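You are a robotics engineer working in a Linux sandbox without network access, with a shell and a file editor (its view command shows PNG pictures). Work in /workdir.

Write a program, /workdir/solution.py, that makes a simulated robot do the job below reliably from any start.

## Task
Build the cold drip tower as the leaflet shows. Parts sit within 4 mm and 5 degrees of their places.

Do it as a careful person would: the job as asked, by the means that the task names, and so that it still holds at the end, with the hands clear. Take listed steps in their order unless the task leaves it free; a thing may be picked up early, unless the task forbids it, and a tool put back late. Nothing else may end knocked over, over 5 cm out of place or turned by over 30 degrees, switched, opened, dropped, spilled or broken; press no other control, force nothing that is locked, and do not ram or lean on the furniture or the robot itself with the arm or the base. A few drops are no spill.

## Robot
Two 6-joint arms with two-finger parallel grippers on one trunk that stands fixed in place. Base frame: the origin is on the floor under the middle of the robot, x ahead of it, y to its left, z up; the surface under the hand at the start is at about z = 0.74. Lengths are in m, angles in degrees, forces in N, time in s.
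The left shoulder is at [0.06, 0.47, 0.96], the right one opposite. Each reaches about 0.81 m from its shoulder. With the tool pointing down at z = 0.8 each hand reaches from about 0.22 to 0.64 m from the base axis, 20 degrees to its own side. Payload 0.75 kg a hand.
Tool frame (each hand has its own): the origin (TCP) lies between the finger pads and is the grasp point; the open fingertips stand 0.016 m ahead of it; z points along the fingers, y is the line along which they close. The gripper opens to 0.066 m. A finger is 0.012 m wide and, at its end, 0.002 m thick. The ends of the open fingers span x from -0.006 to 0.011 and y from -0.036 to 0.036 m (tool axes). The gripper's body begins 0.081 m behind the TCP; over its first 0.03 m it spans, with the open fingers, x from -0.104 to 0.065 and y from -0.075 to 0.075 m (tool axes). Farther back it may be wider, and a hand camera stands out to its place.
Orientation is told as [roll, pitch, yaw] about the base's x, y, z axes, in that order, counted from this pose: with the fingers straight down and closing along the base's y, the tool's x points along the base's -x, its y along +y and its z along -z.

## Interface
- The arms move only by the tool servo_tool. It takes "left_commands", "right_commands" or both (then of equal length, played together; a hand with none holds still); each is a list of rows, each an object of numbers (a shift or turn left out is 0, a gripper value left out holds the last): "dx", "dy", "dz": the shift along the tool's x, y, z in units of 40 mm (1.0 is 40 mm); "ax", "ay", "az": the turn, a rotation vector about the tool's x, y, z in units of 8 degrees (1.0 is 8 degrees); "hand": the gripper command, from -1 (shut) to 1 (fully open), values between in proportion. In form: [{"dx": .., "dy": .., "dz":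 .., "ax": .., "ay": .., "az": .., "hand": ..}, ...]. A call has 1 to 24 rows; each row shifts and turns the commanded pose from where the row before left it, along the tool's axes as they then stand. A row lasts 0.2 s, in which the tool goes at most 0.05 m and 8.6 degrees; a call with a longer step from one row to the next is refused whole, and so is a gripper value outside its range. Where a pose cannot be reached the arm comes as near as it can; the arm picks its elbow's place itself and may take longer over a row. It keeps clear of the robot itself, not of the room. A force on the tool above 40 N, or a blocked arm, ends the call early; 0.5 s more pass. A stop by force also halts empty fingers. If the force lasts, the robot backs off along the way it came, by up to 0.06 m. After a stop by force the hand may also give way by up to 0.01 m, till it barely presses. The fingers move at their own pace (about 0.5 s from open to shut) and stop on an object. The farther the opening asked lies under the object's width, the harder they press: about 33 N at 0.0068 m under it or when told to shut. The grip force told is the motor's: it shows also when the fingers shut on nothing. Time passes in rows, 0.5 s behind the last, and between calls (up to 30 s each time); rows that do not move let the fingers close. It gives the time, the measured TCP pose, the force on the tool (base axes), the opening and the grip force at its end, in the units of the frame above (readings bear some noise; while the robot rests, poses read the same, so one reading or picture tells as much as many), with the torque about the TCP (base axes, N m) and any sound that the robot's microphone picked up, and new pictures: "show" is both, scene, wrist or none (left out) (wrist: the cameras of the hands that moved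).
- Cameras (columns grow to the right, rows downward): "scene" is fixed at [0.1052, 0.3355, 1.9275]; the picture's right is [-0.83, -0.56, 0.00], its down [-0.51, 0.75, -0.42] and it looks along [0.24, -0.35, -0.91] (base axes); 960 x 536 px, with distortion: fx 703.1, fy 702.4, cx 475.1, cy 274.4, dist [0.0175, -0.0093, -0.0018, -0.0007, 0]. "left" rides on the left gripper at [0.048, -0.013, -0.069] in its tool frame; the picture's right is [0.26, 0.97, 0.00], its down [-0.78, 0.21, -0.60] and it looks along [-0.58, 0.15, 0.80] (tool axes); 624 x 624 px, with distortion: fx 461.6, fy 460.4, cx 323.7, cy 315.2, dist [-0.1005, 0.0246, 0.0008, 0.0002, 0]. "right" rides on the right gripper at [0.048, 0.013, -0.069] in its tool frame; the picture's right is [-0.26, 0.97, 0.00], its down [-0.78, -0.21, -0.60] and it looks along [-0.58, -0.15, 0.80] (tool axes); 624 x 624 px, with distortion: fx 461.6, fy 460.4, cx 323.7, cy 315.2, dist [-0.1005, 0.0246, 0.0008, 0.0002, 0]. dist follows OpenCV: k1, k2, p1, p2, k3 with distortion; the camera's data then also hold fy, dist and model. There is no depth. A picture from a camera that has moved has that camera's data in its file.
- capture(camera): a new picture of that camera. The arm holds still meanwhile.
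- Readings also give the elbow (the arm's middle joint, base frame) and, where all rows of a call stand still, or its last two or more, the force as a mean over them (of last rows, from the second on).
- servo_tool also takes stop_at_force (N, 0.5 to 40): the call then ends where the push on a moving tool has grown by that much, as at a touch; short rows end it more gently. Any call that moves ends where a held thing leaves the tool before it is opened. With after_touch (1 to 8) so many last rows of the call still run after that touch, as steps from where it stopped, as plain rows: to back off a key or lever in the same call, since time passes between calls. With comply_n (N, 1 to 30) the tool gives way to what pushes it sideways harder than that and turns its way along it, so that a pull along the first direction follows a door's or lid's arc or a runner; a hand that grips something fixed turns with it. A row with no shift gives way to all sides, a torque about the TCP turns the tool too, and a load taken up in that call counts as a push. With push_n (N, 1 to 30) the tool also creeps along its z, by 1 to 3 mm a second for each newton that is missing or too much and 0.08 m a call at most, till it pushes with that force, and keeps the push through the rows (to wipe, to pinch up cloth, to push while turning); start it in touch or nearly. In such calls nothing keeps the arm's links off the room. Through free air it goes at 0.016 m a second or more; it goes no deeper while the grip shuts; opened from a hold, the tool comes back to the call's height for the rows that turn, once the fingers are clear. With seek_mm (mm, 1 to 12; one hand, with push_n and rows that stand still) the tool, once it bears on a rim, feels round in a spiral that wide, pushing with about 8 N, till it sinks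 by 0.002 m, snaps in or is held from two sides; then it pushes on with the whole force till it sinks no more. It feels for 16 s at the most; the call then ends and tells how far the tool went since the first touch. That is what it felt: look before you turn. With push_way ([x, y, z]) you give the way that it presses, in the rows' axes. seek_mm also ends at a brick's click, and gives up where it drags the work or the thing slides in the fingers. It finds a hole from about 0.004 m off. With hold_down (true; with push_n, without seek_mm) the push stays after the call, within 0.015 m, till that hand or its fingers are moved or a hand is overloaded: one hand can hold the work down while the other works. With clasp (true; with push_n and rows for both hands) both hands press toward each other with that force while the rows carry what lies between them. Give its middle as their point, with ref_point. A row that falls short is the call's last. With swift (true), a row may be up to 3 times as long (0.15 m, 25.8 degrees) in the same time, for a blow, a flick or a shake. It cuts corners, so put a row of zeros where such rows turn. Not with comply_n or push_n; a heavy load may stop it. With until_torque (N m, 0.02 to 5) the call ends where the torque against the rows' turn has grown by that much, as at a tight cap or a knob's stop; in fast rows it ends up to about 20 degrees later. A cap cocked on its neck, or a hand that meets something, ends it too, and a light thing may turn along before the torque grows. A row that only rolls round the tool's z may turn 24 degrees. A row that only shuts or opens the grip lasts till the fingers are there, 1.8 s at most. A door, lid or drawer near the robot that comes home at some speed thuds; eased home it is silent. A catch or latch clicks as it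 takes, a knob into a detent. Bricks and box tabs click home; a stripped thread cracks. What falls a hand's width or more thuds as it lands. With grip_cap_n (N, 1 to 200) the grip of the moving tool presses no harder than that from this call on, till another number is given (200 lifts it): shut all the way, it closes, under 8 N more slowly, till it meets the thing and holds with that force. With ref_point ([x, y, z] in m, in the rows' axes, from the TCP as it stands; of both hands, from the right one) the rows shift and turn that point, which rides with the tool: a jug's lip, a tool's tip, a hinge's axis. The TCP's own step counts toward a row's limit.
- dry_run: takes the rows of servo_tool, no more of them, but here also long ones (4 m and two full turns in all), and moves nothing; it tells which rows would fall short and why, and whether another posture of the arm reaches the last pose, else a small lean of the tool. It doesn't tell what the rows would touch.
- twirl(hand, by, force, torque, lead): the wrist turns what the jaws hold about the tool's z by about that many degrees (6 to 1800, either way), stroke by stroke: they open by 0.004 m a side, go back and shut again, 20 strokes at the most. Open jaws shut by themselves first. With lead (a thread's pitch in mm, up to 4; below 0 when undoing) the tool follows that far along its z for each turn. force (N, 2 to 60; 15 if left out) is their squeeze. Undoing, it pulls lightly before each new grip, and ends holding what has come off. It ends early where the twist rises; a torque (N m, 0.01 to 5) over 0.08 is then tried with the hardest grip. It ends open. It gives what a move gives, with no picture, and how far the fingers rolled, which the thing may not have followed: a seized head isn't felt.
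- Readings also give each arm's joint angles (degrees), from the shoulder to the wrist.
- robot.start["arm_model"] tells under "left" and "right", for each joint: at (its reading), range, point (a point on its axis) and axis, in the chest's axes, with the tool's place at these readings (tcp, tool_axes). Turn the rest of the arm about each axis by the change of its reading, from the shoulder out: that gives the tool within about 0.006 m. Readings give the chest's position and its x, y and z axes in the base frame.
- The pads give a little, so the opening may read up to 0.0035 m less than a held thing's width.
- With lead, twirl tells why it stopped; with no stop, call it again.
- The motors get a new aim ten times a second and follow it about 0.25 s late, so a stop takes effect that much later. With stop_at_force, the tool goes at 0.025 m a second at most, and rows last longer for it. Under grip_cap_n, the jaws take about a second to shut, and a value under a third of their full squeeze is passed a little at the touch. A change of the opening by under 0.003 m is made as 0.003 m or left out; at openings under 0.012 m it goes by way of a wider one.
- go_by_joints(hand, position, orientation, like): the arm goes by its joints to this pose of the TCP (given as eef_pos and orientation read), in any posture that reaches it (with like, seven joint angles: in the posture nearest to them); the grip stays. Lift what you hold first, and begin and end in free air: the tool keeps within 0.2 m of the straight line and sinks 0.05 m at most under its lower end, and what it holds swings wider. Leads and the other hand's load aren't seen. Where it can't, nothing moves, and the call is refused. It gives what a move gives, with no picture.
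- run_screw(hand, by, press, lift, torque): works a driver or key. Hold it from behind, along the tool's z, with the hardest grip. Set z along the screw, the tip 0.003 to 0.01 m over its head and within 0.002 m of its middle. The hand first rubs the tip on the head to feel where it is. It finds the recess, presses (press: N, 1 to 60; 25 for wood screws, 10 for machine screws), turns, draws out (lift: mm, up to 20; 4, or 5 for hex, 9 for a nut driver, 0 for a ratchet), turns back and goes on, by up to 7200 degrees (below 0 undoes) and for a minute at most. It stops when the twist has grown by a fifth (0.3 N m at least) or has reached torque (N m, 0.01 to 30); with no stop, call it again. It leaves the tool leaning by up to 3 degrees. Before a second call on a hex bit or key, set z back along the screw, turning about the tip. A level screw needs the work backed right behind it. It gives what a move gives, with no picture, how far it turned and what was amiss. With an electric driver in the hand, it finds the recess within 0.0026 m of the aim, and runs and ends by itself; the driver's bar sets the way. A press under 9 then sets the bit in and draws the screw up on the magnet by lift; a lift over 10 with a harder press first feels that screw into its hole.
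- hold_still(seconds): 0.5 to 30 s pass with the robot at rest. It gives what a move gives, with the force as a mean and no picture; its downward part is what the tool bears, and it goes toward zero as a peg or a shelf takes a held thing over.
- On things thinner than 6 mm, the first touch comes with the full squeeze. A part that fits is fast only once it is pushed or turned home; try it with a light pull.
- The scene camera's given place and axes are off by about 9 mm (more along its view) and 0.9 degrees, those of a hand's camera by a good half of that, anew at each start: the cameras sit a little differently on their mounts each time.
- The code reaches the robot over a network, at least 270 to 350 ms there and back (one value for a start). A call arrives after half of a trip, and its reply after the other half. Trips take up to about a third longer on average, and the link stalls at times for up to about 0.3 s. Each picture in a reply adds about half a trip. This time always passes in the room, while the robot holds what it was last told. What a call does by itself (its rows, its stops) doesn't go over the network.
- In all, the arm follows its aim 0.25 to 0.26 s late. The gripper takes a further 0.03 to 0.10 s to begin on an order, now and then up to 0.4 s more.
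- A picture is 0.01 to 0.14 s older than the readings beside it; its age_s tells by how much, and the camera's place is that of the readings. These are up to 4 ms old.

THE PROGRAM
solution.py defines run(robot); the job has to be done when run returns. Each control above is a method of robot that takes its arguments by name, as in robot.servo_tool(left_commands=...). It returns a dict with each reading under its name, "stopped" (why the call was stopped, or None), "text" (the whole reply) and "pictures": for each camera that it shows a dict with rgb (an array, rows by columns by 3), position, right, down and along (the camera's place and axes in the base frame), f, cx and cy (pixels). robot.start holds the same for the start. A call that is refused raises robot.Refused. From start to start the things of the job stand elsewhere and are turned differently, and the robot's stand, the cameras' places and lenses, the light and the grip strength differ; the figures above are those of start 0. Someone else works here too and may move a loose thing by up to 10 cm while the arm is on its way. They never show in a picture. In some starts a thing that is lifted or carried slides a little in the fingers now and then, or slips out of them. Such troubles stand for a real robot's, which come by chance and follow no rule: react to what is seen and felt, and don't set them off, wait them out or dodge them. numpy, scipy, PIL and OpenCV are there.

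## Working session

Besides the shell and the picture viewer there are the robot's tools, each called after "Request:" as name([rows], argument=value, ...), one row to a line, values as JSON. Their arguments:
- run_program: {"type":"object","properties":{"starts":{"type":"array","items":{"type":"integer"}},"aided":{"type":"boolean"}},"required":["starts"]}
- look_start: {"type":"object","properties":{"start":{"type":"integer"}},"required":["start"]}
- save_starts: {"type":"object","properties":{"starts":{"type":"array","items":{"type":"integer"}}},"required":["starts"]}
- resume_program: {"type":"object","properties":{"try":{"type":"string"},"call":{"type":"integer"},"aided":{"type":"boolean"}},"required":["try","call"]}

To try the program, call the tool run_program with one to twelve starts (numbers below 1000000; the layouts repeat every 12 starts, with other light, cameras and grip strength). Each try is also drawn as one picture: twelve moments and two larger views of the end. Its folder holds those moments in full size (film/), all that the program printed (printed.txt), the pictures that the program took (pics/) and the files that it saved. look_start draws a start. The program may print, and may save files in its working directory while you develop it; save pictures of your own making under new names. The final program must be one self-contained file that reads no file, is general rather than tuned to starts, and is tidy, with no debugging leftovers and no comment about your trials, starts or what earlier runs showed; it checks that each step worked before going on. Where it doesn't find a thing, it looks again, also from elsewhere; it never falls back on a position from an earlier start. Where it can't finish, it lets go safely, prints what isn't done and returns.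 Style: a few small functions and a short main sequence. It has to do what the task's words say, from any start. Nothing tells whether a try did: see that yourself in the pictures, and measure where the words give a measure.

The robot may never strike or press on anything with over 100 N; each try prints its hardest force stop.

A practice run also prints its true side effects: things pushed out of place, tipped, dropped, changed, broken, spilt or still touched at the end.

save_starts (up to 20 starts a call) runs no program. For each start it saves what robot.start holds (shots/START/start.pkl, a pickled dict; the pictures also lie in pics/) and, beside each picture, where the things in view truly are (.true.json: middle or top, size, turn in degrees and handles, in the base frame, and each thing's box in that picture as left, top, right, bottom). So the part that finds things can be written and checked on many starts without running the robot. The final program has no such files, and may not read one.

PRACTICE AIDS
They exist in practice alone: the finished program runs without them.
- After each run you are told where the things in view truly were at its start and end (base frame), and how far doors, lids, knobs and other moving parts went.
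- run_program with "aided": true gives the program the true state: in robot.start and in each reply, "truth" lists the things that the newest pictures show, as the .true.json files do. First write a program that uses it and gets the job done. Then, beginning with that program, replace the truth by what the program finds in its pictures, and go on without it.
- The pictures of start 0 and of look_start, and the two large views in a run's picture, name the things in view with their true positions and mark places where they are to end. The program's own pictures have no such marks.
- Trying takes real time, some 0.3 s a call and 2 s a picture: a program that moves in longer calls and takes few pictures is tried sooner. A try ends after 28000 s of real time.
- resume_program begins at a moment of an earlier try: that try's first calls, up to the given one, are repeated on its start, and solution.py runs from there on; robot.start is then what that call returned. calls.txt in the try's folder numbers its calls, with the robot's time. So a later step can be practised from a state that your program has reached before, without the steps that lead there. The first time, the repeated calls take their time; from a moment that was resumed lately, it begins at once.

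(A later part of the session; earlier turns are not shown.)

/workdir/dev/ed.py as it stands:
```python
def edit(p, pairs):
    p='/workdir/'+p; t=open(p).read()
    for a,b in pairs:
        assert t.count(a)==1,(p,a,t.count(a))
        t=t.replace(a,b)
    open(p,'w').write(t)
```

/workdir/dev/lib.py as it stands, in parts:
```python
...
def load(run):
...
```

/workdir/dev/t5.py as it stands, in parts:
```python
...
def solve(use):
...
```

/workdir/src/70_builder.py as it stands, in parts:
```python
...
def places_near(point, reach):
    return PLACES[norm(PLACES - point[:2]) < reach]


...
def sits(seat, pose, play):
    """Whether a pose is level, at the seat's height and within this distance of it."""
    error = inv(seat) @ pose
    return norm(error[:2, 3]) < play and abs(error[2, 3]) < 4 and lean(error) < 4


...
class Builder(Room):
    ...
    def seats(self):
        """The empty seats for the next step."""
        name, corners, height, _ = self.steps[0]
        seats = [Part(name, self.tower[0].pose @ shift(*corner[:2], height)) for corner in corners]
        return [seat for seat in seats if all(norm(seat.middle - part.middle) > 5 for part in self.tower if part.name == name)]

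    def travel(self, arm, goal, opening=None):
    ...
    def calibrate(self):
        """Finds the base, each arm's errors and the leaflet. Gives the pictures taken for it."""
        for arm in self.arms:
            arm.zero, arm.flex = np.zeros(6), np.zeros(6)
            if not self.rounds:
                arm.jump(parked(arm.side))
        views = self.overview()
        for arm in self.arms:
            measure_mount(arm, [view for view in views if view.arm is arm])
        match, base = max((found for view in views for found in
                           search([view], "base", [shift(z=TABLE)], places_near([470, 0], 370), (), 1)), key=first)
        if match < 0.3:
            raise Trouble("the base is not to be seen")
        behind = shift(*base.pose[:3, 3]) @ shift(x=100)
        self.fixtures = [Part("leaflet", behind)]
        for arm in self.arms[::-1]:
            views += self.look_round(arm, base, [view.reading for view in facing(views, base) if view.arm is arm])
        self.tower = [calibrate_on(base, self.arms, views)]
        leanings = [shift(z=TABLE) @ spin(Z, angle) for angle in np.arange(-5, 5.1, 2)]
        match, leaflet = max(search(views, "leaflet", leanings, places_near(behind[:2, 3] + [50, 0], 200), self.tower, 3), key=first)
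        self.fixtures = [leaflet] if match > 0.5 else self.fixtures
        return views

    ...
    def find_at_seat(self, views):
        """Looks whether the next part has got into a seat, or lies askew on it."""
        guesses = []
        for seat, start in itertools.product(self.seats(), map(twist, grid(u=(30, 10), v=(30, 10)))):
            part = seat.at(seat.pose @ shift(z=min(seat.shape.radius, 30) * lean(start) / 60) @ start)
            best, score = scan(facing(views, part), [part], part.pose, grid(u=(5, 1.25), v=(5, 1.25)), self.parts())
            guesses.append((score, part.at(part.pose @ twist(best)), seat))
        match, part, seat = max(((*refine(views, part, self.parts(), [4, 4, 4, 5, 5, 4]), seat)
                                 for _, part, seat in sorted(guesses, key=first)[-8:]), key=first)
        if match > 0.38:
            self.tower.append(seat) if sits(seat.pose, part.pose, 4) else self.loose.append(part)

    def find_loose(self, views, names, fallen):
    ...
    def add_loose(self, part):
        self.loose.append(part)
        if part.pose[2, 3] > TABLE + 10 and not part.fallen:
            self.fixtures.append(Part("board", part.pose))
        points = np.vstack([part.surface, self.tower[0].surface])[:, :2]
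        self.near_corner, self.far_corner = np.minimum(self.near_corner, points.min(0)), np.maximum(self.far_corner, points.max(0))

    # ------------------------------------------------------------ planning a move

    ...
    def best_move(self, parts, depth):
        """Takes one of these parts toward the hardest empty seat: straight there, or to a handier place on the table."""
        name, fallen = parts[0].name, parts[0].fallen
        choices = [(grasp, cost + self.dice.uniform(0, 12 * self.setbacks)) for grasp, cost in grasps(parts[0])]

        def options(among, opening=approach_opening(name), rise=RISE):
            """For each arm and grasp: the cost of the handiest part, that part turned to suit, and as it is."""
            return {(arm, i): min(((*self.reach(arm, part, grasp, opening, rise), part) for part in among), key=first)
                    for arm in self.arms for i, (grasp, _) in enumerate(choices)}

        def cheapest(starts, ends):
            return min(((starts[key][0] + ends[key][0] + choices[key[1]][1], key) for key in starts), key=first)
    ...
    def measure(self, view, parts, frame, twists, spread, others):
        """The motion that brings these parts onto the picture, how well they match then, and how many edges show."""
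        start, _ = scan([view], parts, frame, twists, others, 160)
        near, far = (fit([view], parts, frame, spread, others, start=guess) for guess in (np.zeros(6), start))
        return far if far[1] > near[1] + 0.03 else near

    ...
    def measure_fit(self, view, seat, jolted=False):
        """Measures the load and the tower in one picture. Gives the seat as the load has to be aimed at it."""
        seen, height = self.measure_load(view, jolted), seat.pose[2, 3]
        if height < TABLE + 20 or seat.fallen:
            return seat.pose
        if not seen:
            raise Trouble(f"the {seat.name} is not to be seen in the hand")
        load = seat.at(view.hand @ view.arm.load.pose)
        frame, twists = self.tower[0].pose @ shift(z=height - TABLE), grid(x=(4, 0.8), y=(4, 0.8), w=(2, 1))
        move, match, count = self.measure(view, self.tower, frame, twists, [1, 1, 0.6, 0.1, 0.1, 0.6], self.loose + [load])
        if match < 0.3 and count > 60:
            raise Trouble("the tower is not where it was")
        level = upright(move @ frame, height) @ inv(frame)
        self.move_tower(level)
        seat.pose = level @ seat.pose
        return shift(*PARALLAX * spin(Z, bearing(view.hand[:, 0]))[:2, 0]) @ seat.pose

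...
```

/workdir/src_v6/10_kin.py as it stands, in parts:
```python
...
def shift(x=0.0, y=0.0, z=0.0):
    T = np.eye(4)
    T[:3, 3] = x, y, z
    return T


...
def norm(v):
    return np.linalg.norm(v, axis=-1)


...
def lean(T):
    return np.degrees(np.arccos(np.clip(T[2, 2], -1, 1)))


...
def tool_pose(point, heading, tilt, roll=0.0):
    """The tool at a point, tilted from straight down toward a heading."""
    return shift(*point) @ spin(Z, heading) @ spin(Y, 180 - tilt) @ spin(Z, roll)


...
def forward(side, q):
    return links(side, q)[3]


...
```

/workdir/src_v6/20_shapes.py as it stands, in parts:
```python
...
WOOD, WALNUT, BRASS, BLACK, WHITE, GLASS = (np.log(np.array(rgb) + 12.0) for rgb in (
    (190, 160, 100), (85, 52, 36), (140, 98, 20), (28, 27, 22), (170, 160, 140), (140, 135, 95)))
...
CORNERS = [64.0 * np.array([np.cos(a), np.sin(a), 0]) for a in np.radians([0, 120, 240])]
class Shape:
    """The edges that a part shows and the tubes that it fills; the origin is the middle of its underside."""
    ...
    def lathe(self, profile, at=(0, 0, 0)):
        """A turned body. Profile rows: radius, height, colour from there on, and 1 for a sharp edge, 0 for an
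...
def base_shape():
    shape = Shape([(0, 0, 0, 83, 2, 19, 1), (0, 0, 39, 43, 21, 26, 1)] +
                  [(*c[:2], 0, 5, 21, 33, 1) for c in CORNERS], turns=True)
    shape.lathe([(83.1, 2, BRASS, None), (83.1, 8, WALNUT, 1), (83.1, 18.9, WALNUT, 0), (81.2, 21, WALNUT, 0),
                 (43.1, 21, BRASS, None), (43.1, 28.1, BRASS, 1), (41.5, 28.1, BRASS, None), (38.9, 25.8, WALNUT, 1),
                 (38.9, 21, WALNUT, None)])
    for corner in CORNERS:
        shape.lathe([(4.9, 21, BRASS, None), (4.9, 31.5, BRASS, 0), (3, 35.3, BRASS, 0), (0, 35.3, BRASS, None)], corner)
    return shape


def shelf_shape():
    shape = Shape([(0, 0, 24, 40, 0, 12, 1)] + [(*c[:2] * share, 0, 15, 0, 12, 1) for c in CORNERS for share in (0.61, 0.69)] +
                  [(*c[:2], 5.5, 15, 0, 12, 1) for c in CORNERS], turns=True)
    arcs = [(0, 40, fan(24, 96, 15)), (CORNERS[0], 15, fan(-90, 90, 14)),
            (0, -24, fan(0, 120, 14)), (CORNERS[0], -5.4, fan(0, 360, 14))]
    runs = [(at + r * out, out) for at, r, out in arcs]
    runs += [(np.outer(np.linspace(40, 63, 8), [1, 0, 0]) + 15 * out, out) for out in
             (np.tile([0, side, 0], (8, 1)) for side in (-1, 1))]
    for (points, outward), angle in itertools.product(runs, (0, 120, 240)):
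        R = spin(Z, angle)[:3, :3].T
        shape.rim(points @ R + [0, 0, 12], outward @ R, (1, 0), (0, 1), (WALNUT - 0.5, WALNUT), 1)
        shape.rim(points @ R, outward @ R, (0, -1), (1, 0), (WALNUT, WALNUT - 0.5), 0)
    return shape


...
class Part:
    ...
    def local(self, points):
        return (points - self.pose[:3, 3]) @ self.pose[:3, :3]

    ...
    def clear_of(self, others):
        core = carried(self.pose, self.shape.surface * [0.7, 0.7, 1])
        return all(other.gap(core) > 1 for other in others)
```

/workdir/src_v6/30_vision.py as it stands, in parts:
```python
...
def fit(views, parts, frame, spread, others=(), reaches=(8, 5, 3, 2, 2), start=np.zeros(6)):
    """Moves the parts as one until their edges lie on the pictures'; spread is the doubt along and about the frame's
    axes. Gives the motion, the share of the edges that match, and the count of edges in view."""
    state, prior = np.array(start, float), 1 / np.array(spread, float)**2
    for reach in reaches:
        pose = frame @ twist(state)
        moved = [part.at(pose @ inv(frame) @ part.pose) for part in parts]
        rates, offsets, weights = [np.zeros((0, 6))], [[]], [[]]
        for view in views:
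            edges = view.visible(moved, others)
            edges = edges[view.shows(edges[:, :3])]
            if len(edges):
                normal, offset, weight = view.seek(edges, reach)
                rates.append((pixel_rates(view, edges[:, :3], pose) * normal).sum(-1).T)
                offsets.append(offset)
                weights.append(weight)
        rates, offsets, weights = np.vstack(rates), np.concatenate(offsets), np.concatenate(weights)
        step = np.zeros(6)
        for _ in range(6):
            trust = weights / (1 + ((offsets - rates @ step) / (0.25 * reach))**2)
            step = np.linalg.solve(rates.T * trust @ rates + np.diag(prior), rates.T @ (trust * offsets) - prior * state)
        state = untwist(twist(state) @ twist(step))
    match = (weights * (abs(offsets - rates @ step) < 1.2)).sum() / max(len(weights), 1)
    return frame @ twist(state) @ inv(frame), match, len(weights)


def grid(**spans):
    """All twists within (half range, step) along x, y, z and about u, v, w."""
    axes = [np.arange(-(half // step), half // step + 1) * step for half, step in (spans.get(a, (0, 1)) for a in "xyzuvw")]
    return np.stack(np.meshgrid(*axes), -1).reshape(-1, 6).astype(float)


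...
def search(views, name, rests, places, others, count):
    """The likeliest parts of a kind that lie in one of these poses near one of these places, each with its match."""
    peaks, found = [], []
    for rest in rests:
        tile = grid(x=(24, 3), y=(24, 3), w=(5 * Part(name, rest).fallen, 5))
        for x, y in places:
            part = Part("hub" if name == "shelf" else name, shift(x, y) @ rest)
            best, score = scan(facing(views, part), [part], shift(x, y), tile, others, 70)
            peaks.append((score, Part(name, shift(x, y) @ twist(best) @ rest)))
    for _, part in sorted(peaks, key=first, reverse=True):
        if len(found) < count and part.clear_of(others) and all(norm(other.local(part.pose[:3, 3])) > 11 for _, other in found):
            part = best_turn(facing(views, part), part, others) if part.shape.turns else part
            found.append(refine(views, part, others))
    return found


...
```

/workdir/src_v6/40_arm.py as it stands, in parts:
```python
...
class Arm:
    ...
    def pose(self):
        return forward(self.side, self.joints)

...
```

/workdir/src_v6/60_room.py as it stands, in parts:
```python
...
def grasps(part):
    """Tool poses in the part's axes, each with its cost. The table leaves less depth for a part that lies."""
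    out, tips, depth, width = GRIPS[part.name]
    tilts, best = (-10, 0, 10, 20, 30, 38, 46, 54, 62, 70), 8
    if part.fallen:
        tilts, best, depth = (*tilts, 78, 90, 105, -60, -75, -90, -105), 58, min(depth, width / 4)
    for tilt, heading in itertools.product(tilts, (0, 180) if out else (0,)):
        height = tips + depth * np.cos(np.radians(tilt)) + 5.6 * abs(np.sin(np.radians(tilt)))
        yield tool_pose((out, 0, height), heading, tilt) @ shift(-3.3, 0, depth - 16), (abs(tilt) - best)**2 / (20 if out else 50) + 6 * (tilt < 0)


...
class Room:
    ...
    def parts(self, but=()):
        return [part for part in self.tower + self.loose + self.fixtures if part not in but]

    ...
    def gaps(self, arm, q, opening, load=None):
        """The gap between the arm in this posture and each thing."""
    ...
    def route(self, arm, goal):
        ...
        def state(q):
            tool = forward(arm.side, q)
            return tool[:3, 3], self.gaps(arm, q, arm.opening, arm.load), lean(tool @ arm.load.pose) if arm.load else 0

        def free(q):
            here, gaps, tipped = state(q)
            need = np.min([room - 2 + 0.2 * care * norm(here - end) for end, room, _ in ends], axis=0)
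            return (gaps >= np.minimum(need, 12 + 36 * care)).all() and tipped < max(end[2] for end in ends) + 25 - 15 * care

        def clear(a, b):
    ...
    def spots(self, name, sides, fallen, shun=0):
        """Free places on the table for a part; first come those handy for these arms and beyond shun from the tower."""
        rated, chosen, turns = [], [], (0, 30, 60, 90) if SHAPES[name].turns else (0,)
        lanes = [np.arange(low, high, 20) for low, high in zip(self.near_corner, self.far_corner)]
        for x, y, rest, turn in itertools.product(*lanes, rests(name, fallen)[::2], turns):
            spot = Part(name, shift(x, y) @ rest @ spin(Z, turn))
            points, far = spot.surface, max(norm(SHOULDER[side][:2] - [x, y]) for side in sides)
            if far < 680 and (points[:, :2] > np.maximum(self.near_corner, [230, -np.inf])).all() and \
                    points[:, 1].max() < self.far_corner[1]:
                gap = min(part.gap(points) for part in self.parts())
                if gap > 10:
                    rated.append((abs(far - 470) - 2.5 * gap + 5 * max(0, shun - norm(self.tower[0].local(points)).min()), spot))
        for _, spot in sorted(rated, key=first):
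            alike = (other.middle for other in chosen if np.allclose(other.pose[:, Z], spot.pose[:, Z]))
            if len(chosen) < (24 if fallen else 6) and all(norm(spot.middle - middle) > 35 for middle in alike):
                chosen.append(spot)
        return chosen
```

```bash
cd /workdir; python3 - <<'E'
import sys; sys.path.insert(0,'dev')
from ed import edit
edit('src/20_shapes.py',[
('''        shape.lathe([(4.9, 21, BRASS, None), (4.9, 31.5, BRASS, 0), (3, 35.3, BRASS, 0), (0, 35.3, BRASS, None)], corner)
''','''        shape.lathe([(4.9, 21, BRASS, None), (4.9, 31.5, BRASS, 0), (3, 35.3, BRASS, 0), (0, 35.3, BRASS, None)],
                    at=corner)
'''),
('''    shape = Shape([(0, 0, 24, 40, 0, 12, 1)] + [(*c[:2] * share, 0, 15, 0, 12, 1) for c in CORNERS for share in (0.61, 0.69)] +
''','''    shape = Shape([(0, 0, 24, 40, 0, 12, 1)] +
                  [(*c[:2] * share, 0, 15, 0, 12, 1) for c in CORNERS for share in (0.61, 0.69)] +
'''),
])
edit('src/30_vision.py',[
('''            step = np.linalg.solve(rates.T * trust @ rates + np.diag(prior), rates.T @ (trust * offsets) - prior * state)
''','''            step = np.linalg.solve(rates.T * trust @ rates + np.diag(prior), rates.T * trust @ offsets - prior * state)
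'''),
('''    axes = [np.arange(-(half // step), half // step + 1) * step for half, step in (spans.get(a, (0, 1)) for a in "xyzuvw")]
''','''    axes = [np.arange(-(half // step), half // step + 1) * step
            for half, step in (spans.get(axis, (0, 1)) for axis in "xyzuvw")]
'''),
('''        if len(found) < count and part.clear_of(others) and all(norm(other.local(part.pose[:3, 3])) > 11 for _, other in found):
            part''','''        if len(found) == count:
            break
        if part.clear_of(others) and all(norm(other.local(part.pose[:3, 3])) > 11 for _, other in found):
            part'''),
])
edit('src/60_room.py',[
('''        yield tool_pose((out, 0, height), heading, tilt) @ shift(-3.3, 0, depth - 16), (abs(tilt) - best)**2 / (20 if out else 50) + 6 * (tilt < 0)
''','''        cost = (abs(tilt) - best)**2 / (20 if out else 50) + 6 * (tilt < 0)
        yield tool_pose((out, 0, height), heading, tilt) @ shift(-3.3, 0, depth - 16), cost
'''),
('''            tool = forward(arm.side, q)
            return tool[:3, 3], self.gaps(arm, q, arm.opening, arm.load), lean(tool @ arm.load.pose) if arm.load else 0
''','''            tool = forward(arm.side, q)
            return tool[:3, 3], self.gaps(arm, q, arm.opening, arm.load), lean(tool @ arm.load.pose) if arm.load else 0
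'''),
('''            return (gaps >= np.minimum(need, 12 + 36 * care)).all() and tipped < max(end[2] for end in ends) + 25 - 15 * care
''','''            level = tipped < max(end[2] for end in ends) + 25 - 15 * care
            return level and (gaps >= np.minimum(need, 12 + 36 * care)).all()
'''),
('''                    rated.append((abs(far - 470) - 2.5 * gap + 5 * max(0, shun - norm(self.tower[0].local(points)).min()), spot))
''','''                    crowding = max(0, shun - norm(self.tower[0].local(points)).min())
                    rated.append((abs(far - 470) - 2.5 * gap + 5 * crowding, spot))
'''),
])
edit('src/70_builder.py',[
('''        return [seat for seat in seats if all(norm(seat.middle - part.middle) > 5 for part in self.tower if part.name == name)]
''','''        taken = [part.middle for part in self.tower if part.name == name]
        return [seat for seat in seats if all(norm(seat.middle - middle) > 5 for middle in taken)]
'''),
('''        match, leaflet = max(search(views, "leaflet", leanings, places_near(behind[:2, 3] + [50, 0], 200), self.tower, 3), key=first)
''','''        places = places_near(behind[:2, 3] + [50, 0], 200)
        match, leaflet = max(search(views, "leaflet", leanings, places, self.tower, 3), key=first)
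'''),
('''        points = np.vstack([part.surface, self.tower[0].surface])[:, :2]
        self.near_corner, self.far_corner = np.minimum(self.near_corner, points.min(0)), np.maximum(self.far_corner, points.max(0))
''','''        points = np.vstack([part.surface, self.tower[0].surface])[:, :2]
        self.near_corner = np.minimum(self.near_corner, points.min(0))
        self.far_corner = np.maximum(self.far_corner, points.max(0))
'''),
('''        name, fallen = parts[0].name, parts[0].fallen
        choices''','''        name, fallen = parts[0].name, parts[0].fallen
        choices'''),
('''        """Takes one of these parts toward the hardest empty seat: straight there, or to a handier place on the table."""''',
 '''        """Takes one of these parts toward the hardest empty seat: straight there, or by a handier place."""'''),
('''        move, match, count = self.measure(view, self.tower, frame, twists, [1, 1, 0.6, 0.1, 0.1, 0.6], self.loose + [load])
''','''        spread = [1, 1, 0.6, 0.1, 0.1, 0.6]
        move, match, count = self.measure(view, self.tower, frame, twists, spread, self.loose + [load])
'''),
('''        if match > 0.38:
            self.tower.append(seat) if sits(seat.pose, part.pose, 4) else self.loose.append(part)
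''','''        if match > 0.38 and sits(seat.pose, part.pose, 4):
            self.tower.append(seat)
        elif match > 0.38:
            self.loose.append(part)
'''),
])
E
awk 'length>120 {print FILENAME":"FNR": "length}' src/*.py; python3 dev/build.py dev/spy.py; python3 dev/names.py
```

```text
undefined [] unused ['run']
unused methods []
long lines 0 120 1348
```

Request:
run_program(starts=[64,65,66,67,68,69,70,71,72,73,74,75])

```text
start 64: the program ran to its end; ended at 987 s after 481 calls; force stops 0; side effects: none; picture: runs/023_start64/film.png
truly, at the start (base frame, m): tower base middle [0.524, -0.029, 0.758], turned -85.0 degrees; walnut pillar middle [0.564, 0.349, 0.815], turned 95.0 degrees; walnut pillar middle [0.569, 0.293, 0.815], turned 95.0 degrees; walnut pillar middle [0.573, 0.238, 0.815], turned 95.0 degrees; walnut pillar middle [0.62, 0.354, 0.815], turned 95.0 degrees; walnut pillar middle [0.625, 0.298, 0.815], turned 95.0 degrees; walnut pillar middle [0.629, 0.242, 0.815], turned 95.0 degrees; walnut shelf middle [0.362, 0.154, 0.746], turned -93.0 degrees; walnut shelf middle [0.427, 0.329, 0.746], turned 18.0 degrees; glass carafe middle [0.403, -0.183, 0.782], turned -94.0 degrees; grounds chamber middle [0.308, -0.2, 0.778], turned 169.0 degrees; white filter middle [0.529, -0.373, 0.774], turned 70.0 degrees; water flask middle [0.533, -0.203, 0.785], turned -166.0 degrees; flask lid middle [0.646, -0.328, 0.755], turned -140.0 degrees
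truly, at the end (base frame, m): tower base middle [0.524, -0.029, 0.758], turned -85.0 degrees; walnut pillar middle [0.488, 0.024, 0.825], turned 85.0 degrees; walnut pillar middle [0.588, -0.023, 0.937], turned -5.0 degrees; walnut pillar middle [0.589, -0.023, 0.825], turned 10.0 degrees; walnut pillar middle [0.488, 0.024, 0.937], turned 66.0 degrees; walnut pillar middle [0.498, -0.086, 0.937], turned 31.0 degrees; walnut pillar middle [0.498, -0.087, 0.825], turned 10.0 degrees; walnut shelf middle [0.541, -0.027, 0.98], turned -85.0 degrees; walnut shelf middle [0.516, -0.015, 0.868], turned 35.0 degrees; glass carafe middle [0.525, -0.028, 0.804], turned -56.0 degrees; grounds chamber middle [0.525, -0.028, 0.9], turned 84.0 degrees; white filter middle [0.524, -0.028, 0.914], turned 76.0 degrees; water flask middle [0.524, -0.028, 1.019], turned -115.0 degrees; flask lid middle [0.523, -0.028, 1.072], turned -59.0 degrees; roast sign middle [0.545, -0.615, 0.813], turned 0.0 degrees; black-labelled bean jar middle [0.465, -0.695, 0.775], turned -90.0 degrees
truly, parts that move: light switch rocker turns from -7 (shut) to 7 (open) degrees: 7 at the start, 7 to 7 on the way, 7 at the end
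Setback: the carafe is not where it was.
The tower is built.

start 65: the program ran to its end; ended at 1217 s after 602 calls; force stops 0; side effects: none; picture: runs/023_start65/film.png
truly, at the start (base frame, m): tower base middle [0.488, -0.114, 0.758], turned -91.0 degrees; walnut pillar middle [0.496, 0.218, 0.815], turned 95.0 degrees; walnut pillar middle [0.5, 0.162, 0.815], turned 95.0 degrees; walnut pillar middle [0.505, 0.106, 0.815], turned 95.0 degrees; walnut pillar middle [0.551, 0.223, 0.815], turned 95.0 degrees; walnut pillar middle [0.556, 0.167, 0.815], turned 95.0 degrees; walnut pillar middle [0.561, 0.111, 0.815], turned 95.0 degrees; walnut shelf middle [0.356, 0.065, 0.746], turned -90.0 degrees; walnut shelf middle [0.359, 0.241, 0.746], turned -167.0 degrees; glass carafe middle [0.323, -0.294, 0.782], turned 83.0 degrees; grounds chamber middle [0.358, -0.425, 0.778], turned 75.0 degrees; white filter middle [0.617, -0.396, 0.774], turned 136.0 degrees; water flask middle [0.445, -0.274, 0.785], turned 19.0 degrees; flask lid middle [0.504, -0.388, 0.755], turned -120.0 degrees; door lever middle [0.764, 0.611, 1.021], turned to -0.0 degrees (shut 0.0, open 40.0); tower leaflet middle [0.71, -0.057, 0.873], turned -86.0 degrees
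truly, at the end (base frame, m): tower base middle [0.488, -0.114, 0.758], turned -91.0 degrees; walnut pillar middle [0.455, -0.169, 0.825], turned 63.0 degrees; walnut pillar middle [0.552, -0.114, 0.937], turned 30.0 degrees; walnut pillar middle [0.552, -0.115, 0.825], turned 49.0 degrees; walnut pillar middle [0.456, -0.058, 0.825], turned 79.0 degrees; walnut pillar middle [0.456, -0.058, 0.937], turned 60.0 degrees; walnut pillar middle [0.456, -0.169, 0.937], turned 34.0 degrees; walnut shelf middle [0.504, -0.114, 0.868], turned -91.0 degrees; walnut shelf middle [0.48, -0.128, 0.98], turned 150.0 degrees; glass carafe middle [0.488, -0.113, 0.804], turned 96.0 degrees; grounds chamber middle [0.488, -0.114, 0.9], turned 103.0 degrees; white filter middle [0.488, -0.115, 0.914], turned 179.0 degrees; water flask middle [0.488, -0.115, 1.019], turned 32.0 degrees; flask lid middle [0.489, -0.115, 1.071], turned -46.0 degrees; roast sign middle [0.495, -0.715, 0.813], turned 0.0 degrees; sign holder middle [0.495, -0.715, 0.751], turned 0.0 degrees
truly, parts that move: door lever turns from 0 (shut) to 40 (open) degrees: -0 at the start, -0 to -0 on the way, -0 at the end; light switch rocker turns from -7 (shut) to 7 (open) degrees: 7 at the start, 7 to 7 on the way, 7 at the end
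Setback: the shelf has slipped in the right hand.
The tower is built.

start 66: the program ran to its end; ended at 987 s after 511 calls; force stops 0; side effects: none; picture: runs/023_start66/film.png
truly, at the start (base frame, m): tower base middle [0.421, -0.074, 0.758], turned -98.0 degrees; walnut pillar middle [0.503, 0.286, 0.815], turned 96.0 degrees; walnut pillar middle [0.509, 0.23, 0.815], turned 96.0 degrees; walnut pillar middle [0.515, 0.175, 0.815], turned 96.0 degrees; walnut pillar middle [0.559, 0.292, 0.815], turned 96.0 degrees; walnut pillar middle [0.565, 0.237, 0.815], turned 96.0 degrees; walnut pillar middle [0.571, 0.181, 0.815], turned 96.0 degrees; walnut shelf middle [0.389, 0.109, 0.746], turned -91.0 degrees; walnut shelf middle [0.35, 0.288, 0.746], turned 32.0 degrees; glass carafe middle [0.405, -0.425, 0.782], turned -1.0 degrees; grounds chamber middle [0.381, -0.305, 0.778], turned -172.0 degrees; white filter middle [0.498, -0.369, 0.774], turned -37.0 degrees; water flask middle [0.511, -0.238, 0.785], turned -16.0 degrees; flask lid middle [0.643, -0.344, 0.755], turned -116.0 degrees; peg board middle [0.537, 0.234, 0.751], turned -84.0 degrees; tower leaflet middle [0.729, -0.075, 0.873], turned -90.0 degrees
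truly, at the end (base frame, m): tower base middle [0.421, -0.074, 0.758], turned -98.0 degrees; walnut pillar middle [0.383, -0.125, 0.825], turned 75.0 degrees; walnut pillar middle [0.398, -0.015, 0.825], turned 75.0 degrees; walnut pillar middle [0.485, -0.083, 0.937], turned 0.0 degrees; walnut pillar middle [0.485, -0.083, 0.825], turned 100.0 degrees; walnut pillar middle [0.398, -0.016, 0.937], turned 75.0 degrees; walnut pillar middle [0.382, -0.126, 0.937], turned 30.0 degrees; walnut shelf middle [0.438, -0.076, 0.868], turned -98.0 degrees; walnut shelf middle [0.438, -0.077, 0.98], turned -98.0 degrees; glass carafe middle [0.422, -0.074, 0.804], turned 52.0 degrees; grounds chamber middle [0.422, -0.074, 0.9], turned -153.0 degrees; white filter middle [0.422, -0.075, 0.914], turned 2.0 degrees; water flask middle [0.422, -0.075, 1.019], turned 7.0 degrees; flask lid middle [0.421, -0.075, 1.071], turned -78.0 degrees; roast sign middle [0.495, -0.665, 0.813], turned 0.0 degrees; black-labelled bean jar middle [0.415, -0.745, 0.775], turned -90.0 degrees
Setback: the carafe is not where it was.
Setback: the chamber has slipped in the right hand.
The tower is built.

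start 67: the program ran to its end; ended at 890 s after 435 calls; force stops 0; side effects: none; picture: runs/023_start67/film.png
truly, at the start (base frame, m): tower base middle [0.464, 0.02, 0.758], turned -108.0 degrees; walnut pillar middle [0.493, 0.337, 0.815], turned 105.0 degrees; walnut pillar middle [0.507, 0.283, 0.815], turned 105.0 degrees; walnut pillar middle [0.521, 0.229, 0.815], turned 105.0 degrees; walnut pillar middle [0.547, 0.351, 0.815], turned 105.0 degrees; walnut pillar middle [0.561, 0.297, 0.815], turned 105.0 degrees; walnut pillar middle [0.575, 0.243, 0.815], turned 105.0 degrees; walnut shelf middle [0.356, 0.215, 0.746], turned -90.0 degrees; walnut shelf middle [0.325, 0.366, 0.746], turned 178.0 degrees; glass carafe middle [0.303, -0.017, 0.782], turned -2.0 degrees; grounds chamber middle [0.284, -0.156, 0.778], turned 71.0 degrees; white filter middle [0.41, -0.169, 0.774], turned -30.0 degrees; water flask middle [0.481, -0.29, 0.785], turned -5.0 degrees; flask lid middle [0.611, -0.258, 0.755], turned -116.0 degrees; tower leaflet middle [0.718, 0.06, 0.873], turned -90.0 degrees
truly, at the end (base frame, m): tower base middle [0.464, 0.02, 0.758], turned -108.0 degrees; walnut pillar middle [0.525, 0.0, 0.825], turned 103.0 degrees; walnut pillar middle [0.417, -0.023, 0.825], turned 85.0 degrees; walnut pillar middle [0.451, 0.082, 0.825], turned 86.0 degrees; walnut pillar middle [0.417, -0.023, 0.937], turned 80.0 degrees; walnut pillar middle [0.451, 0.082, 0.937], turned 71.0 degrees; walnut pillar middle [0.525, 0.0, 0.937], turned 28.0 degrees; walnut shelf middle [0.479, 0.015, 0.868], turned -108.0 degrees; walnut shelf middle [0.461, 0.035, 0.98], turned 12.0 degrees; glass carafe middle [0.464, 0.019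, 0.804], turned 10.0 degrees; grounds chamber middle [0.464, 0.02, 0.9], turned -7.0 degrees; white filter middle [0.465, 0.02, 0.914], turned -48.0 degrees; water flask middle [0.464, 0.018, 1.019], turned 111.0 degrees; flask lid middle [0.464, 0.018, 1.072], turned -44.0 degrees; roast sign middle [0.495, -0.565, 0.813], turned 0.0 degrees; black-labelled bean jar middle [0.415, -0.645, 0.775], turned -90.0 degrees
The tower is built.

start 68: the program ran to its end; ended at 1092 s after 544 calls; force stops 0; side effects: none; picture: runs/023_start68/film.png
truly, at the start (base frame, m): tower base middle [0.499, 0.026, 0.758], turned -104.0 degrees; walnut pillar middle [0.498, 0.405, 0.815], turned 73.0 degrees; walnut pillar middle [0.482, 0.351, 0.815], turned 73.0 degrees; walnut pillar middle [0.466, 0.297, 0.815], turned 73.0 degrees; walnut pillar middle [0.552, 0.389, 0.815], turned 73.0 degrees; walnut pillar middle [0.536, 0.335, 0.815], turned 73.0 degrees; walnut pillar middle [0.52, 0.281, 0.815], turned 73.0 degrees; walnut shelf middle [0.343, 0.231, 0.746], turned -85.0 degrees; walnut shelf middle [0.326, 0.403, 0.746], turned 9.0 degrees; glass carafe middle [0.396, -0.279, 0.782], turned 20.0 degrees; grounds chamber middle [0.3, -0.313, 0.778], turned 84.0 degrees; white filter middle [0.371, -0.123, 0.774], turned 22.0 degrees; water flask middle [0.312, -0.014, 0.785], turned 108.0 degrees; flask lid middle [0.573, -0.261, 0.755], turned 75.0 degrees; peg board middle [0.509, 0.343, 0.751], turned -107.0 degrees; tower leaflet middle [0.717, 0.022, 0.873], turned -90.0 degrees
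truly, at the end (base frame, m): tower base middle [0.499, 0.026, 0.758], turned -104.0 degrees; walnut pillar middle [0.454, -0.02, 0.825], turned 84.0 degrees; walnut pillar middle [0.481, 0.088, 0.825], turned 59.0 degrees; walnut pillar middle [0.56, 0.01, 0.937], turned 74.0 degrees; walnut pillar middle [0.481, 0.088, 0.937], turned 44.0 degrees; walnut pillar middle [0.454, -0.02, 0.937], turned 30.0 degrees; walnut shelf middle [0.487, 0.015, 0.868], turned 136.0 degrees; walnut shelf middle [0.495, 0.042, 0.98], turned 16.0 degrees; glass carafe middle [0.499, 0.026, 0.804], turned 77.0 degrees; grounds chamber middle [0.498, 0.026, 0.9], turned -170.0 degrees; white filter middle [0.498, 0.026, 0.914], turned -67.0 degrees; water flask middle [0.5, 0.027, 1.019], turned 166.0 degrees; flask lid middle [0.5, 0.027, 1.072], turned 149.0 degrees; roast sign middle [0.495, -0.565, 0.813], turned 0.0 degrees; black-labelled bean jar middle [0.415, -0.645, 0.775], turned -90.0 degrees; sign holder middle [0.495, -0.565, 0.751], turned 0.0 degrees
Setback: the flask has slipped in the left hand.
The tower is built.

start 69: the program ran to its end; ended at 1003 s after 508 calls; force stops 0; side effects: none; picture: runs/023_start69/film.png
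truly, at the start (base frame, m): tower base middle [0.5, -0.008, 0.758], turned -94.0 degrees; walnut pillar middle [0.574, 0.306, 0.815], turned 91.0 degrees; walnut pillar middle [0.575, 0.25, 0.815], turned 91.0 degrees; walnut pillar middle [0.577, 0.194, 0.815], turned 91.0 degrees; walnut pillar middle [0.63, 0.307, 0.815], turned 91.0 degrees; walnut pillar middle [0.631, 0.251, 0.815], turned 91.0 degrees; walnut pillar middle [0.633, 0.195, 0.815], turned 91.0 degrees; walnut shelf middle [0.368, 0.176, 0.746], turned -99.0 degrees; walnut shelf middle [0.422, 0.369, 0.746], turned 31.0 degrees; glass carafe middle [0.323, -0.142, 0.782], turned -11.0 degrees; grounds chamber middle [0.312, -0.039, 0.778], turned 5.0 degrees; white filter middle [0.654, -0.279, 0.774], turned 33.0 degrees; water flask middle [0.461, -0.186, 0.785], turned 46.0 degrees; flask lid middle [0.419, -0.345, 0.755], turned 16.0 degrees
truly, at the end (base frame, m): tower base middle [0.5, -0.008, 0.758], turned -94.0 degrees; walnut pillar middle [0.564, -0.013, 0.825], turned 86.0 degrees; walnut pillar middle [0.472, 0.049, 0.825], turned 87.0 degrees; walnut pillar middle [0.465, -0.061, 0.937], turned 86.0 degrees; walnut pillar middle [0.465, -0.061, 0.825], turned 57.0 degrees; walnut pillar middle [0.564, -0.013, 0.937], turned 87.0 degrees; walnut pillar middle [0.473, 0.049, 0.937], turned 73.0 degrees; walnut shelf middle [0.516, -0.009, 0.868], turned -94.0 degrees; walnut shelf middle [0.517, -0.009, 0.98], turned -94.0 degrees; glass carafe middle [0.501, -0.008, 0.804], turned -14.0 degrees; grounds chamber middle [0.501, -0.008, 0.9], turned 33.0 degrees; white filter middle [0.5, -0.007, 0.914], turned 58.0 degrees; water flask middle [0.5, -0.008, 1.019], turned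 87.0 degrees; flask lid middle [0.499, -0.008, 1.072], turned 117.0 degrees; roast sign middle [0.545, -0.615, 0.813], turned 0.0 degrees; black-labelled bean jar middle [0.465, -0.695, 0.775], turned -90.0 degrees
truly, parts that move: light switch rocker turns from -7 (shut) to 7 (open) degrees: 7 at the start, 7 to 7 on the way, 7 at the end
Setback: the shelf is not where it was.
The tower is built.

start 70: the program ran to its end; ended at 1260 s after 531 calls; force stops 0; side effects: none; picture: runs/023_start70/film.png
truly, at the start (base frame, m): tower base middle [0.473, 0.031, 0.758], turned -96.0 degrees; walnut pillar middle [0.493, 0.399, 0.815], turned 90.0 degrees; walnut pillar middle [0.494, 0.343, 0.815], turned 90.0 degrees; walnut pillar middle [0.494, 0.287, 0.815], turned 90.0 degrees; walnut pillar middle [0.549, 0.4, 0.815], turned 90.0 degrees; walnut pillar middle [0.55, 0.344, 0.815], turned 90.0 degrees; walnut pillar middle [0.55, 0.288, 0.815], turned 90.0 degrees; walnut shelf middle [0.373, 0.223, 0.746], turned -85.0 degrees; walnut shelf middle [0.337, 0.398, 0.746], turned -162.0 degrees; glass carafe middle [0.303, -0.18, 0.782], turned 91.0 degrees; grounds chamber middle [0.409, -0.289, 0.778], turned 155.0 degrees; white filter middle [0.315, -0.3, 0.774], turned -174.0 degrees; water flask middle [0.437, -0.165, 0.785], turned 5.0 degrees; flask lid middle [0.299, -0.01, 0.755], turned 124.0 degrees; peg board middle [0.522, 0.344, 0.751], turned -90.0 degrees
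truly, at the end (base frame, m): tower base middle [0.473, 0.031, 0.758], turned -96.0 degrees; walnut pillar middle [0.43, -0.017, 0.826], turned 71.0 degrees; walnut pillar middle [0.397, 0.214, 0.803], turned 63.0 degrees; walnut pillar middle [0.531, 0.03, 0.827], turned 36.0 degrees; walnut pillar middle [0.549, 0.4, 0.815], turned 90.0 degrees; walnut pillar middle [0.55, 0.344, 0.815], turned 90.0 degrees; walnut pillar middle [0.294, 0.136, 0.803], turned -33.0 degrees; walnut shelf middle [0.479, 0.037, 0.866], turned -95.0 degrees; walnut shelf middle [0.337, 0.398, 0.746], turned -162.0 degrees; glass carafe middle [0.473, 0.03, 0.804], turned 55.0 degrees; grounds chamber middle [0.409, -0.289, 0.778], turned 155.0 degrees; white filter middle [0.315, -0.3, 0.774], turned -174.0 degrees; water flask middle [0.437, -0.165, 0.785], turned 5.0 degrees; flask lid middle [0.299, -0.01, 0.755], turned 124.0 degrees; roast sign middle [0.495, -0.565, 0.813], turned 0.0 degrees; black-labelled bean jar middle [0.415, -0.645, 0.775], turned -90.0 degrees
Setback: the left arm can't reach there.
Setback: the left arm can't reach there.
Setback: not to be seen: shelf.
Setback: the tower is not where it was.
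Setback: the tower is not where it was.
Setback: the left arm can't reach there.
Setback: no carafe is within reach.
Not built in: carafe, pillar, pillar, pillar, shelf, chamber, filter, pillar, pillar, pillar, shelf, flask, lid

start 71: the program ran to its end; ended at 1187 s after 595 calls; force stops 0; side effects: none; picture: runs/023_start71/film.png
truly, at the start (base frame, m): tower base middle [0.449, -0.112, 0.758], turned -92.0 degrees; walnut pillar middle [0.498, 0.192, 0.815], turned 93.0 degrees; walnut pillar middle [0.501, 0.136, 0.815], turned 93.0 degrees; walnut pillar middle [0.503, 0.08, 0.815], turned 93.0 degrees; walnut pillar middle [0.554, 0.195, 0.815], turned 93.0 degrees; walnut pillar middle [0.557, 0.139, 0.815], turned 93.0 degrees; walnut pillar middle [0.559, 0.083, 0.815], turned 93.0 degrees; walnut shelf middle [0.354, 0.072, 0.746], turned -90.0 degrees; walnut shelf middle [0.362, 0.256, 0.746], turned -121.0 degrees; grounds chamber middle [0.286, -0.388, 0.778], turned 82.0 degrees; white filter middle [0.466, -0.475, 0.774], turned 106.0 degrees; water flask middle [0.522, -0.317, 0.785], turned -64.0 degrees; flask lid middle [0.71, -0.427, 0.755], turned 132.0 degrees; peg board middle [0.529, 0.137, 0.751], turned -87.0 degrees; tower leaflet middle [0.703, -0.114, 0.873], turned -92.0 degrees
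truly, at the end (base frame, m): tower base middle [0.449, -0.112, 0.758], turned -92.0 degrees; walnut pillar middle [0.419, -0.056, 0.825], turned 61.0 degrees; walnut pillar middle [0.416, -0.166, 0.825], turned 45.0 degrees; walnut pillar middle [0.513, -0.114, 0.825], turned 46.0 degrees; walnut pillar middle [0.512, -0.114, 0.937], turned 60.0 degrees; walnut pillar middle [0.419, -0.056, 0.937], turned 61.0 degrees; walnut pillar middle [0.416, -0.166, 0.937], turned 60.0 degrees; walnut shelf middle [0.465, -0.113, 0.868], turned -92.0 degrees; walnut shelf middle [0.465, -0.113, 0.98], turned -92.0 degrees; glass carafe middle [0.449, -0.112, 0.804], turned -137.0 degrees; grounds chamber middle [0.449, -0.112, 0.9], turned 110.0 degrees; white filter middle [0.449, -0.112, 0.914], turned 149.0 degrees; water flask middle [0.449, -0.113, 1.019], turned -35.0 degrees; flask lid middle [0.448, -0.114, 1.072], turned -178.0 degrees; roast sign middle [0.495, -0.715, 0.813], turned 0.0 degrees; sign holder middle [0.495, -0.715, 0.751], turned 0.0 degrees
truly, parts that move: door lever turns from 0 (shut) to 40 (open) degrees: -0 at the start, -0 to -0 on the way, -0 at the end; light switch rocker turns from -7 (shut) to 7 (open) degrees: 7 at the start, 7 to 7 on the way, 7 at the end
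Setback: the lid has slipped in the right hand.
The tower is built.

start 72: the program ran to its end; ended at 1115 s after 582 calls; force stops 0; side effects: none; picture: runs/023_start72/film.png
truly, at the start (base frame, m): tower base middle [0.539, -0.124, 0.758], turned -87.0 degrees; walnut pillar middle [0.529, 0.209, 0.815], turned 90.0 degrees; walnut pillar middle [0.529, 0.153, 0.815], turned 90.0 degrees; walnut pillar middle [0.529, 0.097, 0.815], turned 90.0 degrees; walnut pillar middle [0.585, 0.209, 0.815], turned 90.0 degrees; walnut pillar middle [0.585, 0.153, 0.815], turned 90.0 degrees; walnut pillar middle [0.585, 0.097, 0.815], turned 90.0 degrees; walnut shelf middle [0.423, 0.058, 0.746], turned -90.0 degrees; walnut shelf middle [0.417, 0.22, 0.746], turned -96.0 degrees; glass carafe middle [0.359, -0.215, 0.782], turned 69.0 degrees; grounds chamber middle [0.678, -0.412, 0.778], turned -134.0 degrees; white filter middle [0.456, -0.286, 0.774], turned -9.0 degrees; water flask middle [0.575, -0.275, 0.785], turned 90.0 degrees; flask lid middle [0.505, -0.438, 0.755], turned -12.0 degrees; tower leaflet middle [0.741, -0.08, 0.873], turned -90.0 degrees
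truly, at the end (base frame, m): tower base middle [0.539, -0.124, 0.758], turned -87.0 degrees; walnut pillar middle [0.603, -0.12, 0.825], turned 49.0 degrees; walnut pillar middle [0.51, -0.181, 0.825], turned 47.0 degrees; walnut pillar middle [0.602, -0.12, 0.937], turned 41.0 degrees; walnut pillar middle [0.504, -0.07, 0.825], turned 77.0 degrees; walnut pillar middle [0.504, -0.07, 0.937], turned 97.0 degrees; walnut pillar middle [0.51, -0.18, 0.937], turned 34.0 degrees; walnut shelf middle [0.555, -0.123, 0.868], turned -87.0 degrees; walnut shelf middle [0.555, -0.122, 0.98], turned -87.0 degrees; glass carafe middle [0.538, -0.123, 0.804], turned 57.0 degrees; grounds chamber middle [0.539, -0.124, 0.9], turned -100.0 degrees; white filter middle [0.539, -0.123, 0.914], turned -6.0 degrees; water flask middle [0.538, -0.123, 1.019], turned 111.0 degrees; flask lid middle [0.538, -0.123, 1.072], turned -23.0 degrees; roast sign middle [0.545, -0.715, 0.813], turned 0.0 degrees; black-labelled bean jar middle [0.465, -0.795, 0.775], turned -90.0 degrees
Setback: the carafe is not where it was.
The tower is built.

start 73: the program ran to its end; ended at 1157 s after 553 calls; force stops 0; side effects: none; picture: runs/023_start73/film.png
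truly, at the start (base frame, m): tower base middle [0.405, -0.064, 0.758], turned -94.0 degrees; walnut pillar middle [0.391, 0.287, 0.815], turned 86.0 degrees; walnut pillar middle [0.387, 0.231, 0.815], turned 86.0 degrees; walnut pillar middle [0.383, 0.175, 0.815], turned 86.0 degrees; walnut pillar middle [0.447, 0.282, 0.815], turned 86.0 degrees; walnut pillar middle [0.443, 0.227, 0.815], turned 86.0 degrees; walnut pillar middle [0.438, 0.171, 0.815], turned 86.0 degrees; walnut shelf middle [0.27, 0.119, 0.746], turned -91.0 degrees; walnut shelf middle [0.248, 0.294, 0.746], turned -30.0 degrees; glass carafe middle [0.225, -0.265, 0.782], turned -79.0 degrees; grounds chamber middle [0.21, -0.038, 0.778], turned 33.0 degrees; white filter middle [0.339, -0.369, 0.774], turned 124.0 degrees; water flask middle [0.431, -0.244, 0.785], turned 28.0 degrees; flask lid middle [0.518, -0.402, 0.755], turned -158.0 degrees; roast sign middle [0.395, -0.665, 0.813], turned 0.0 degrees; sign holder middle [0.395, -0.665, 0.751], turned 0.0 degrees
truly, at the end (base frame, m): tower base middle [0.405, -0.064, 0.758], turned -94.0 degrees; walnut pillar middle [0.37, -0.118, 0.825], turned 82.0 degrees; walnut pillar middle [0.377, -0.006, 0.825], turned 81.0 degrees; walnut pillar middle [0.377, -0.006, 0.937], turned 67.0 degrees; walnut pillar middle [0.469, -0.068, 0.825], turned 98.0 degrees; walnut pillar middle [0.37, -0.117, 0.937], turned 125.0 degrees; walnut pillar middle [0.469, -0.069, 0.937], turned 142.0 degrees; walnut shelf middle [0.398, -0.05, 0.868], turned 26.0 degrees; walnut shelf middle [0.398, -0.05, 0.98], turned 26.0 degrees; glass carafe middle [0.406, -0.065, 0.804], turned -23.0 degrees; grounds chamber middle [0.404, -0.065, 0.9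], turned -91.0 degrees; white filter middle [0.405, -0.065, 0.914], turned 164.0 degrees; water flask middle [0.404, -0.064, 1.019], turned 54.0 degrees; flask lid middle [0.404, -0.065, 1.072], turned -88.0 degrees; roast sign middle [0.395, -0.665, 0.813], turned 0.0 degrees; sign holder middle [0.395, -0.665, 0.751], turned 0.0 degrees
truly, parts that move: door lever turns from 0 (shut) to 40 (open) degrees: -0 at the start, -0 to -0 on the way, -0 at the end; light switch rocker turns from -7 (shut) to 7 (open) degrees: 7 at the start, 7 to 7 on the way, 7 at the end
Setback: not to be seen: shelf.
Setback: not to be seen: pillar.
The tower is built.

start 74: the program ran to its end; ended at 1025 s after 529 calls; force stops 0; side effects: none; picture: runs/023_start74/film.png
truly, at the start (base frame, m): tower base middle [0.47, -0.183, 0.758], turned -72.0 degrees; walnut pillar middle [0.517, 0.155, 0.815], turned 88.0 degrees; walnut pillar middle [0.516, 0.099, 0.815], turned 88.0 degrees; walnut pillar middle [0.514, 0.043, 0.815], turned 88.0 degrees; walnut pillar middle [0.573, 0.154, 0.815], turned 88.0 degrees; walnut pillar middle [0.572, 0.098, 0.815], turned 88.0 degrees; walnut pillar middle [0.57, 0.042, 0.815], turned 88.0 degrees; walnut shelf middle [0.388, 0.023, 0.746], turned -81.0 degrees; walnut shelf middle [0.363, 0.204, 0.746], turned -72.0 degrees; glass carafe middle [0.296, -0.221, 0.782], turned 101.0 degrees; grounds chamber middle [0.315, -0.126, 0.778], turned 98.0 degrees; white filter middle [0.445, -0.524, 0.774], turned -59.0 degrees; water flask middle [0.383, -0.368, 0.785], turned -175.0 degrees; flask lid middle [0.511, -0.409, 0.755], turned -83.0 degrees; tower leaflet middle [0.715, -0.206, 0.873],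 turned -90.0 degrees; door lever middle [0.764, 0.561, 1.021], turned to -0.0 degrees (shut 0.0, open 40.0)
truly, at the end (base frame, m): tower base middle [0.47, -0.183, 0.758], turned -72.0 degrees; walnut pillar middle [0.457, -0.245, 0.825], turned 32.0 degrees; walnut pillar middle [0.531, -0.163, 0.825], turned 32.0 degrees; walnut pillar middle [0.423, -0.139, 0.825], turned 48.0 degrees; walnut pillar middle [0.423, -0.139, 0.937], turned 91.0 degrees; walnut pillar middle [0.457, -0.245, 0.937], turned 31.0 degrees; walnut pillar middle [0.532, -0.163, 0.937], turned 46.0 degrees; walnut shelf middle [0.486, -0.177, 0.868], turned -72.0 degrees; walnut shelf middle [0.486, -0.178, 0.98], turned -72.0 degrees; glass carafe middle [0.471, -0.182, 0.804], turned 89.0 degrees; grounds chamber middle [0.471, -0.182, 0.9], turned 71.0 degrees; white filter middle [0.47, -0.181, 0.914], turned -11.0 degrees; water flask middle [0.471, -0.184, 1.019], turned -157.0 degrees; flask lid middle [0.471, -0.183, 1.072], turned -35.0 degrees; roast sign middle [0.495, -0.765, 0.813], turned 0.0 degrees; door lever middle [0.764, 0.561, 1.021], turned to -0.0 degrees (shut 0.0, open 40.0)
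truly, parts that move: door lever turns from 0 (shut) to 40 (open) degrees: -0 at the start, -0 to -0 on the way, -0 at the end
The tower is built.

start 75: the program ran to its end; ended at 1212 s after 614 calls; force stops 0; side effects: none; picture: runs/023_start75/film.png
truly, at the start (base frame, m): tower base middle [0.484, 0.028, 0.758], turned -72.0 degrees; walnut pillar middle [0.528, 0.307, 0.815], turned 87.0 degrees; walnut pillar middle [0.525, 0.251, 0.815], turned 87.0 degrees; walnut pillar middle [0.522, 0.195, 0.815], turned 87.0 degrees; walnut pillar middle [0.584, 0.304, 0.815], turned 87.0 degrees; walnut pillar middle [0.581, 0.249, 0.815], turned 87.0 degrees; walnut pillar middle [0.578, 0.193, 0.815], turned 87.0 degrees; walnut shelf middle [0.347, 0.235, 0.746], turned -103.0 degrees; walnut shelf middle [0.335, 0.422, 0.746], turned -70.0 degrees; glass carafe middle [0.319, -0.096, 0.782], turned 3.0 degrees; grounds chamber middle [0.304, -0.286, 0.778], turned -31.0 degrees; white filter middle [0.3, 0.048, 0.774], turned -41.0 degrees; water flask middle [0.565, -0.305, 0.785], turned -178.0 degrees; flask lid middle [0.464, -0.246, 0.755], turned -54.0 degrees; tower leaflet middle [0.719, 0.045, 0.873], turned -90.0 degrees; door lever middle [0.764, 0.761, 1.021], turned to -0.0 degrees (shut 0.0, open 40.0)
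truly, at the end (base frame, m): tower base middle [0.484, 0.028, 0.758], turned -72.0 degrees; walnut pillar middle [0.545, 0.048, 0.825], turned 89.0 degrees; walnut pillar middle [0.437, 0.071, 0.825], turned 88.0 degrees; walnut pillar middle [0.546, 0.047, 0.937], turned 76.0 degrees; walnut pillar middle [0.47, -0.035, 0.825], turned 60.0 degrees; walnut pillar middle [0.471, -0.035, 0.937], turned 74.0 degrees; walnut pillar middle [0.437, 0.071, 0.937], turned 75.0 degrees; walnut shelf middle [0.481, 0.012, 0.868], turned 168.0 degrees; walnut shelf middle [0.481, 0.012, 0.98], turned 168.0 degrees; glass carafe middle [0.484, 0.028, 0.804], turned 20.0 degrees; grounds chamber middle [0.484, 0.027, 0.9], turned -119.0 degrees; white filter middle [0.484, 0.027, 0.914], turned 7.0 degrees; water flask middle [0.483, 0.028, 1.019], turned -71.0 degrees; flask lid middle [0.484, 0.028, 1.072], turned 53.0 degrees; roast sign middle [0.495, -0.565, 0.813], turned 0.0 degrees; black-labelled bean jar middle [0.415, -0.645, 0.775], turned -90.0 degrees
truly, parts that move: door lever turns from 0 (shut) to 40 (open) degrees: -0 at the start, -0 to -0 on the way, -0 at the end; light switch rocker turns from -7 (shut) to 7 (open) degrees: 7 at the start, 7 to 7 on the way, 7 at the end
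Setback: not to be seen: shelf.
Setback: the pillar does not go into its place.
The tower is built.
```

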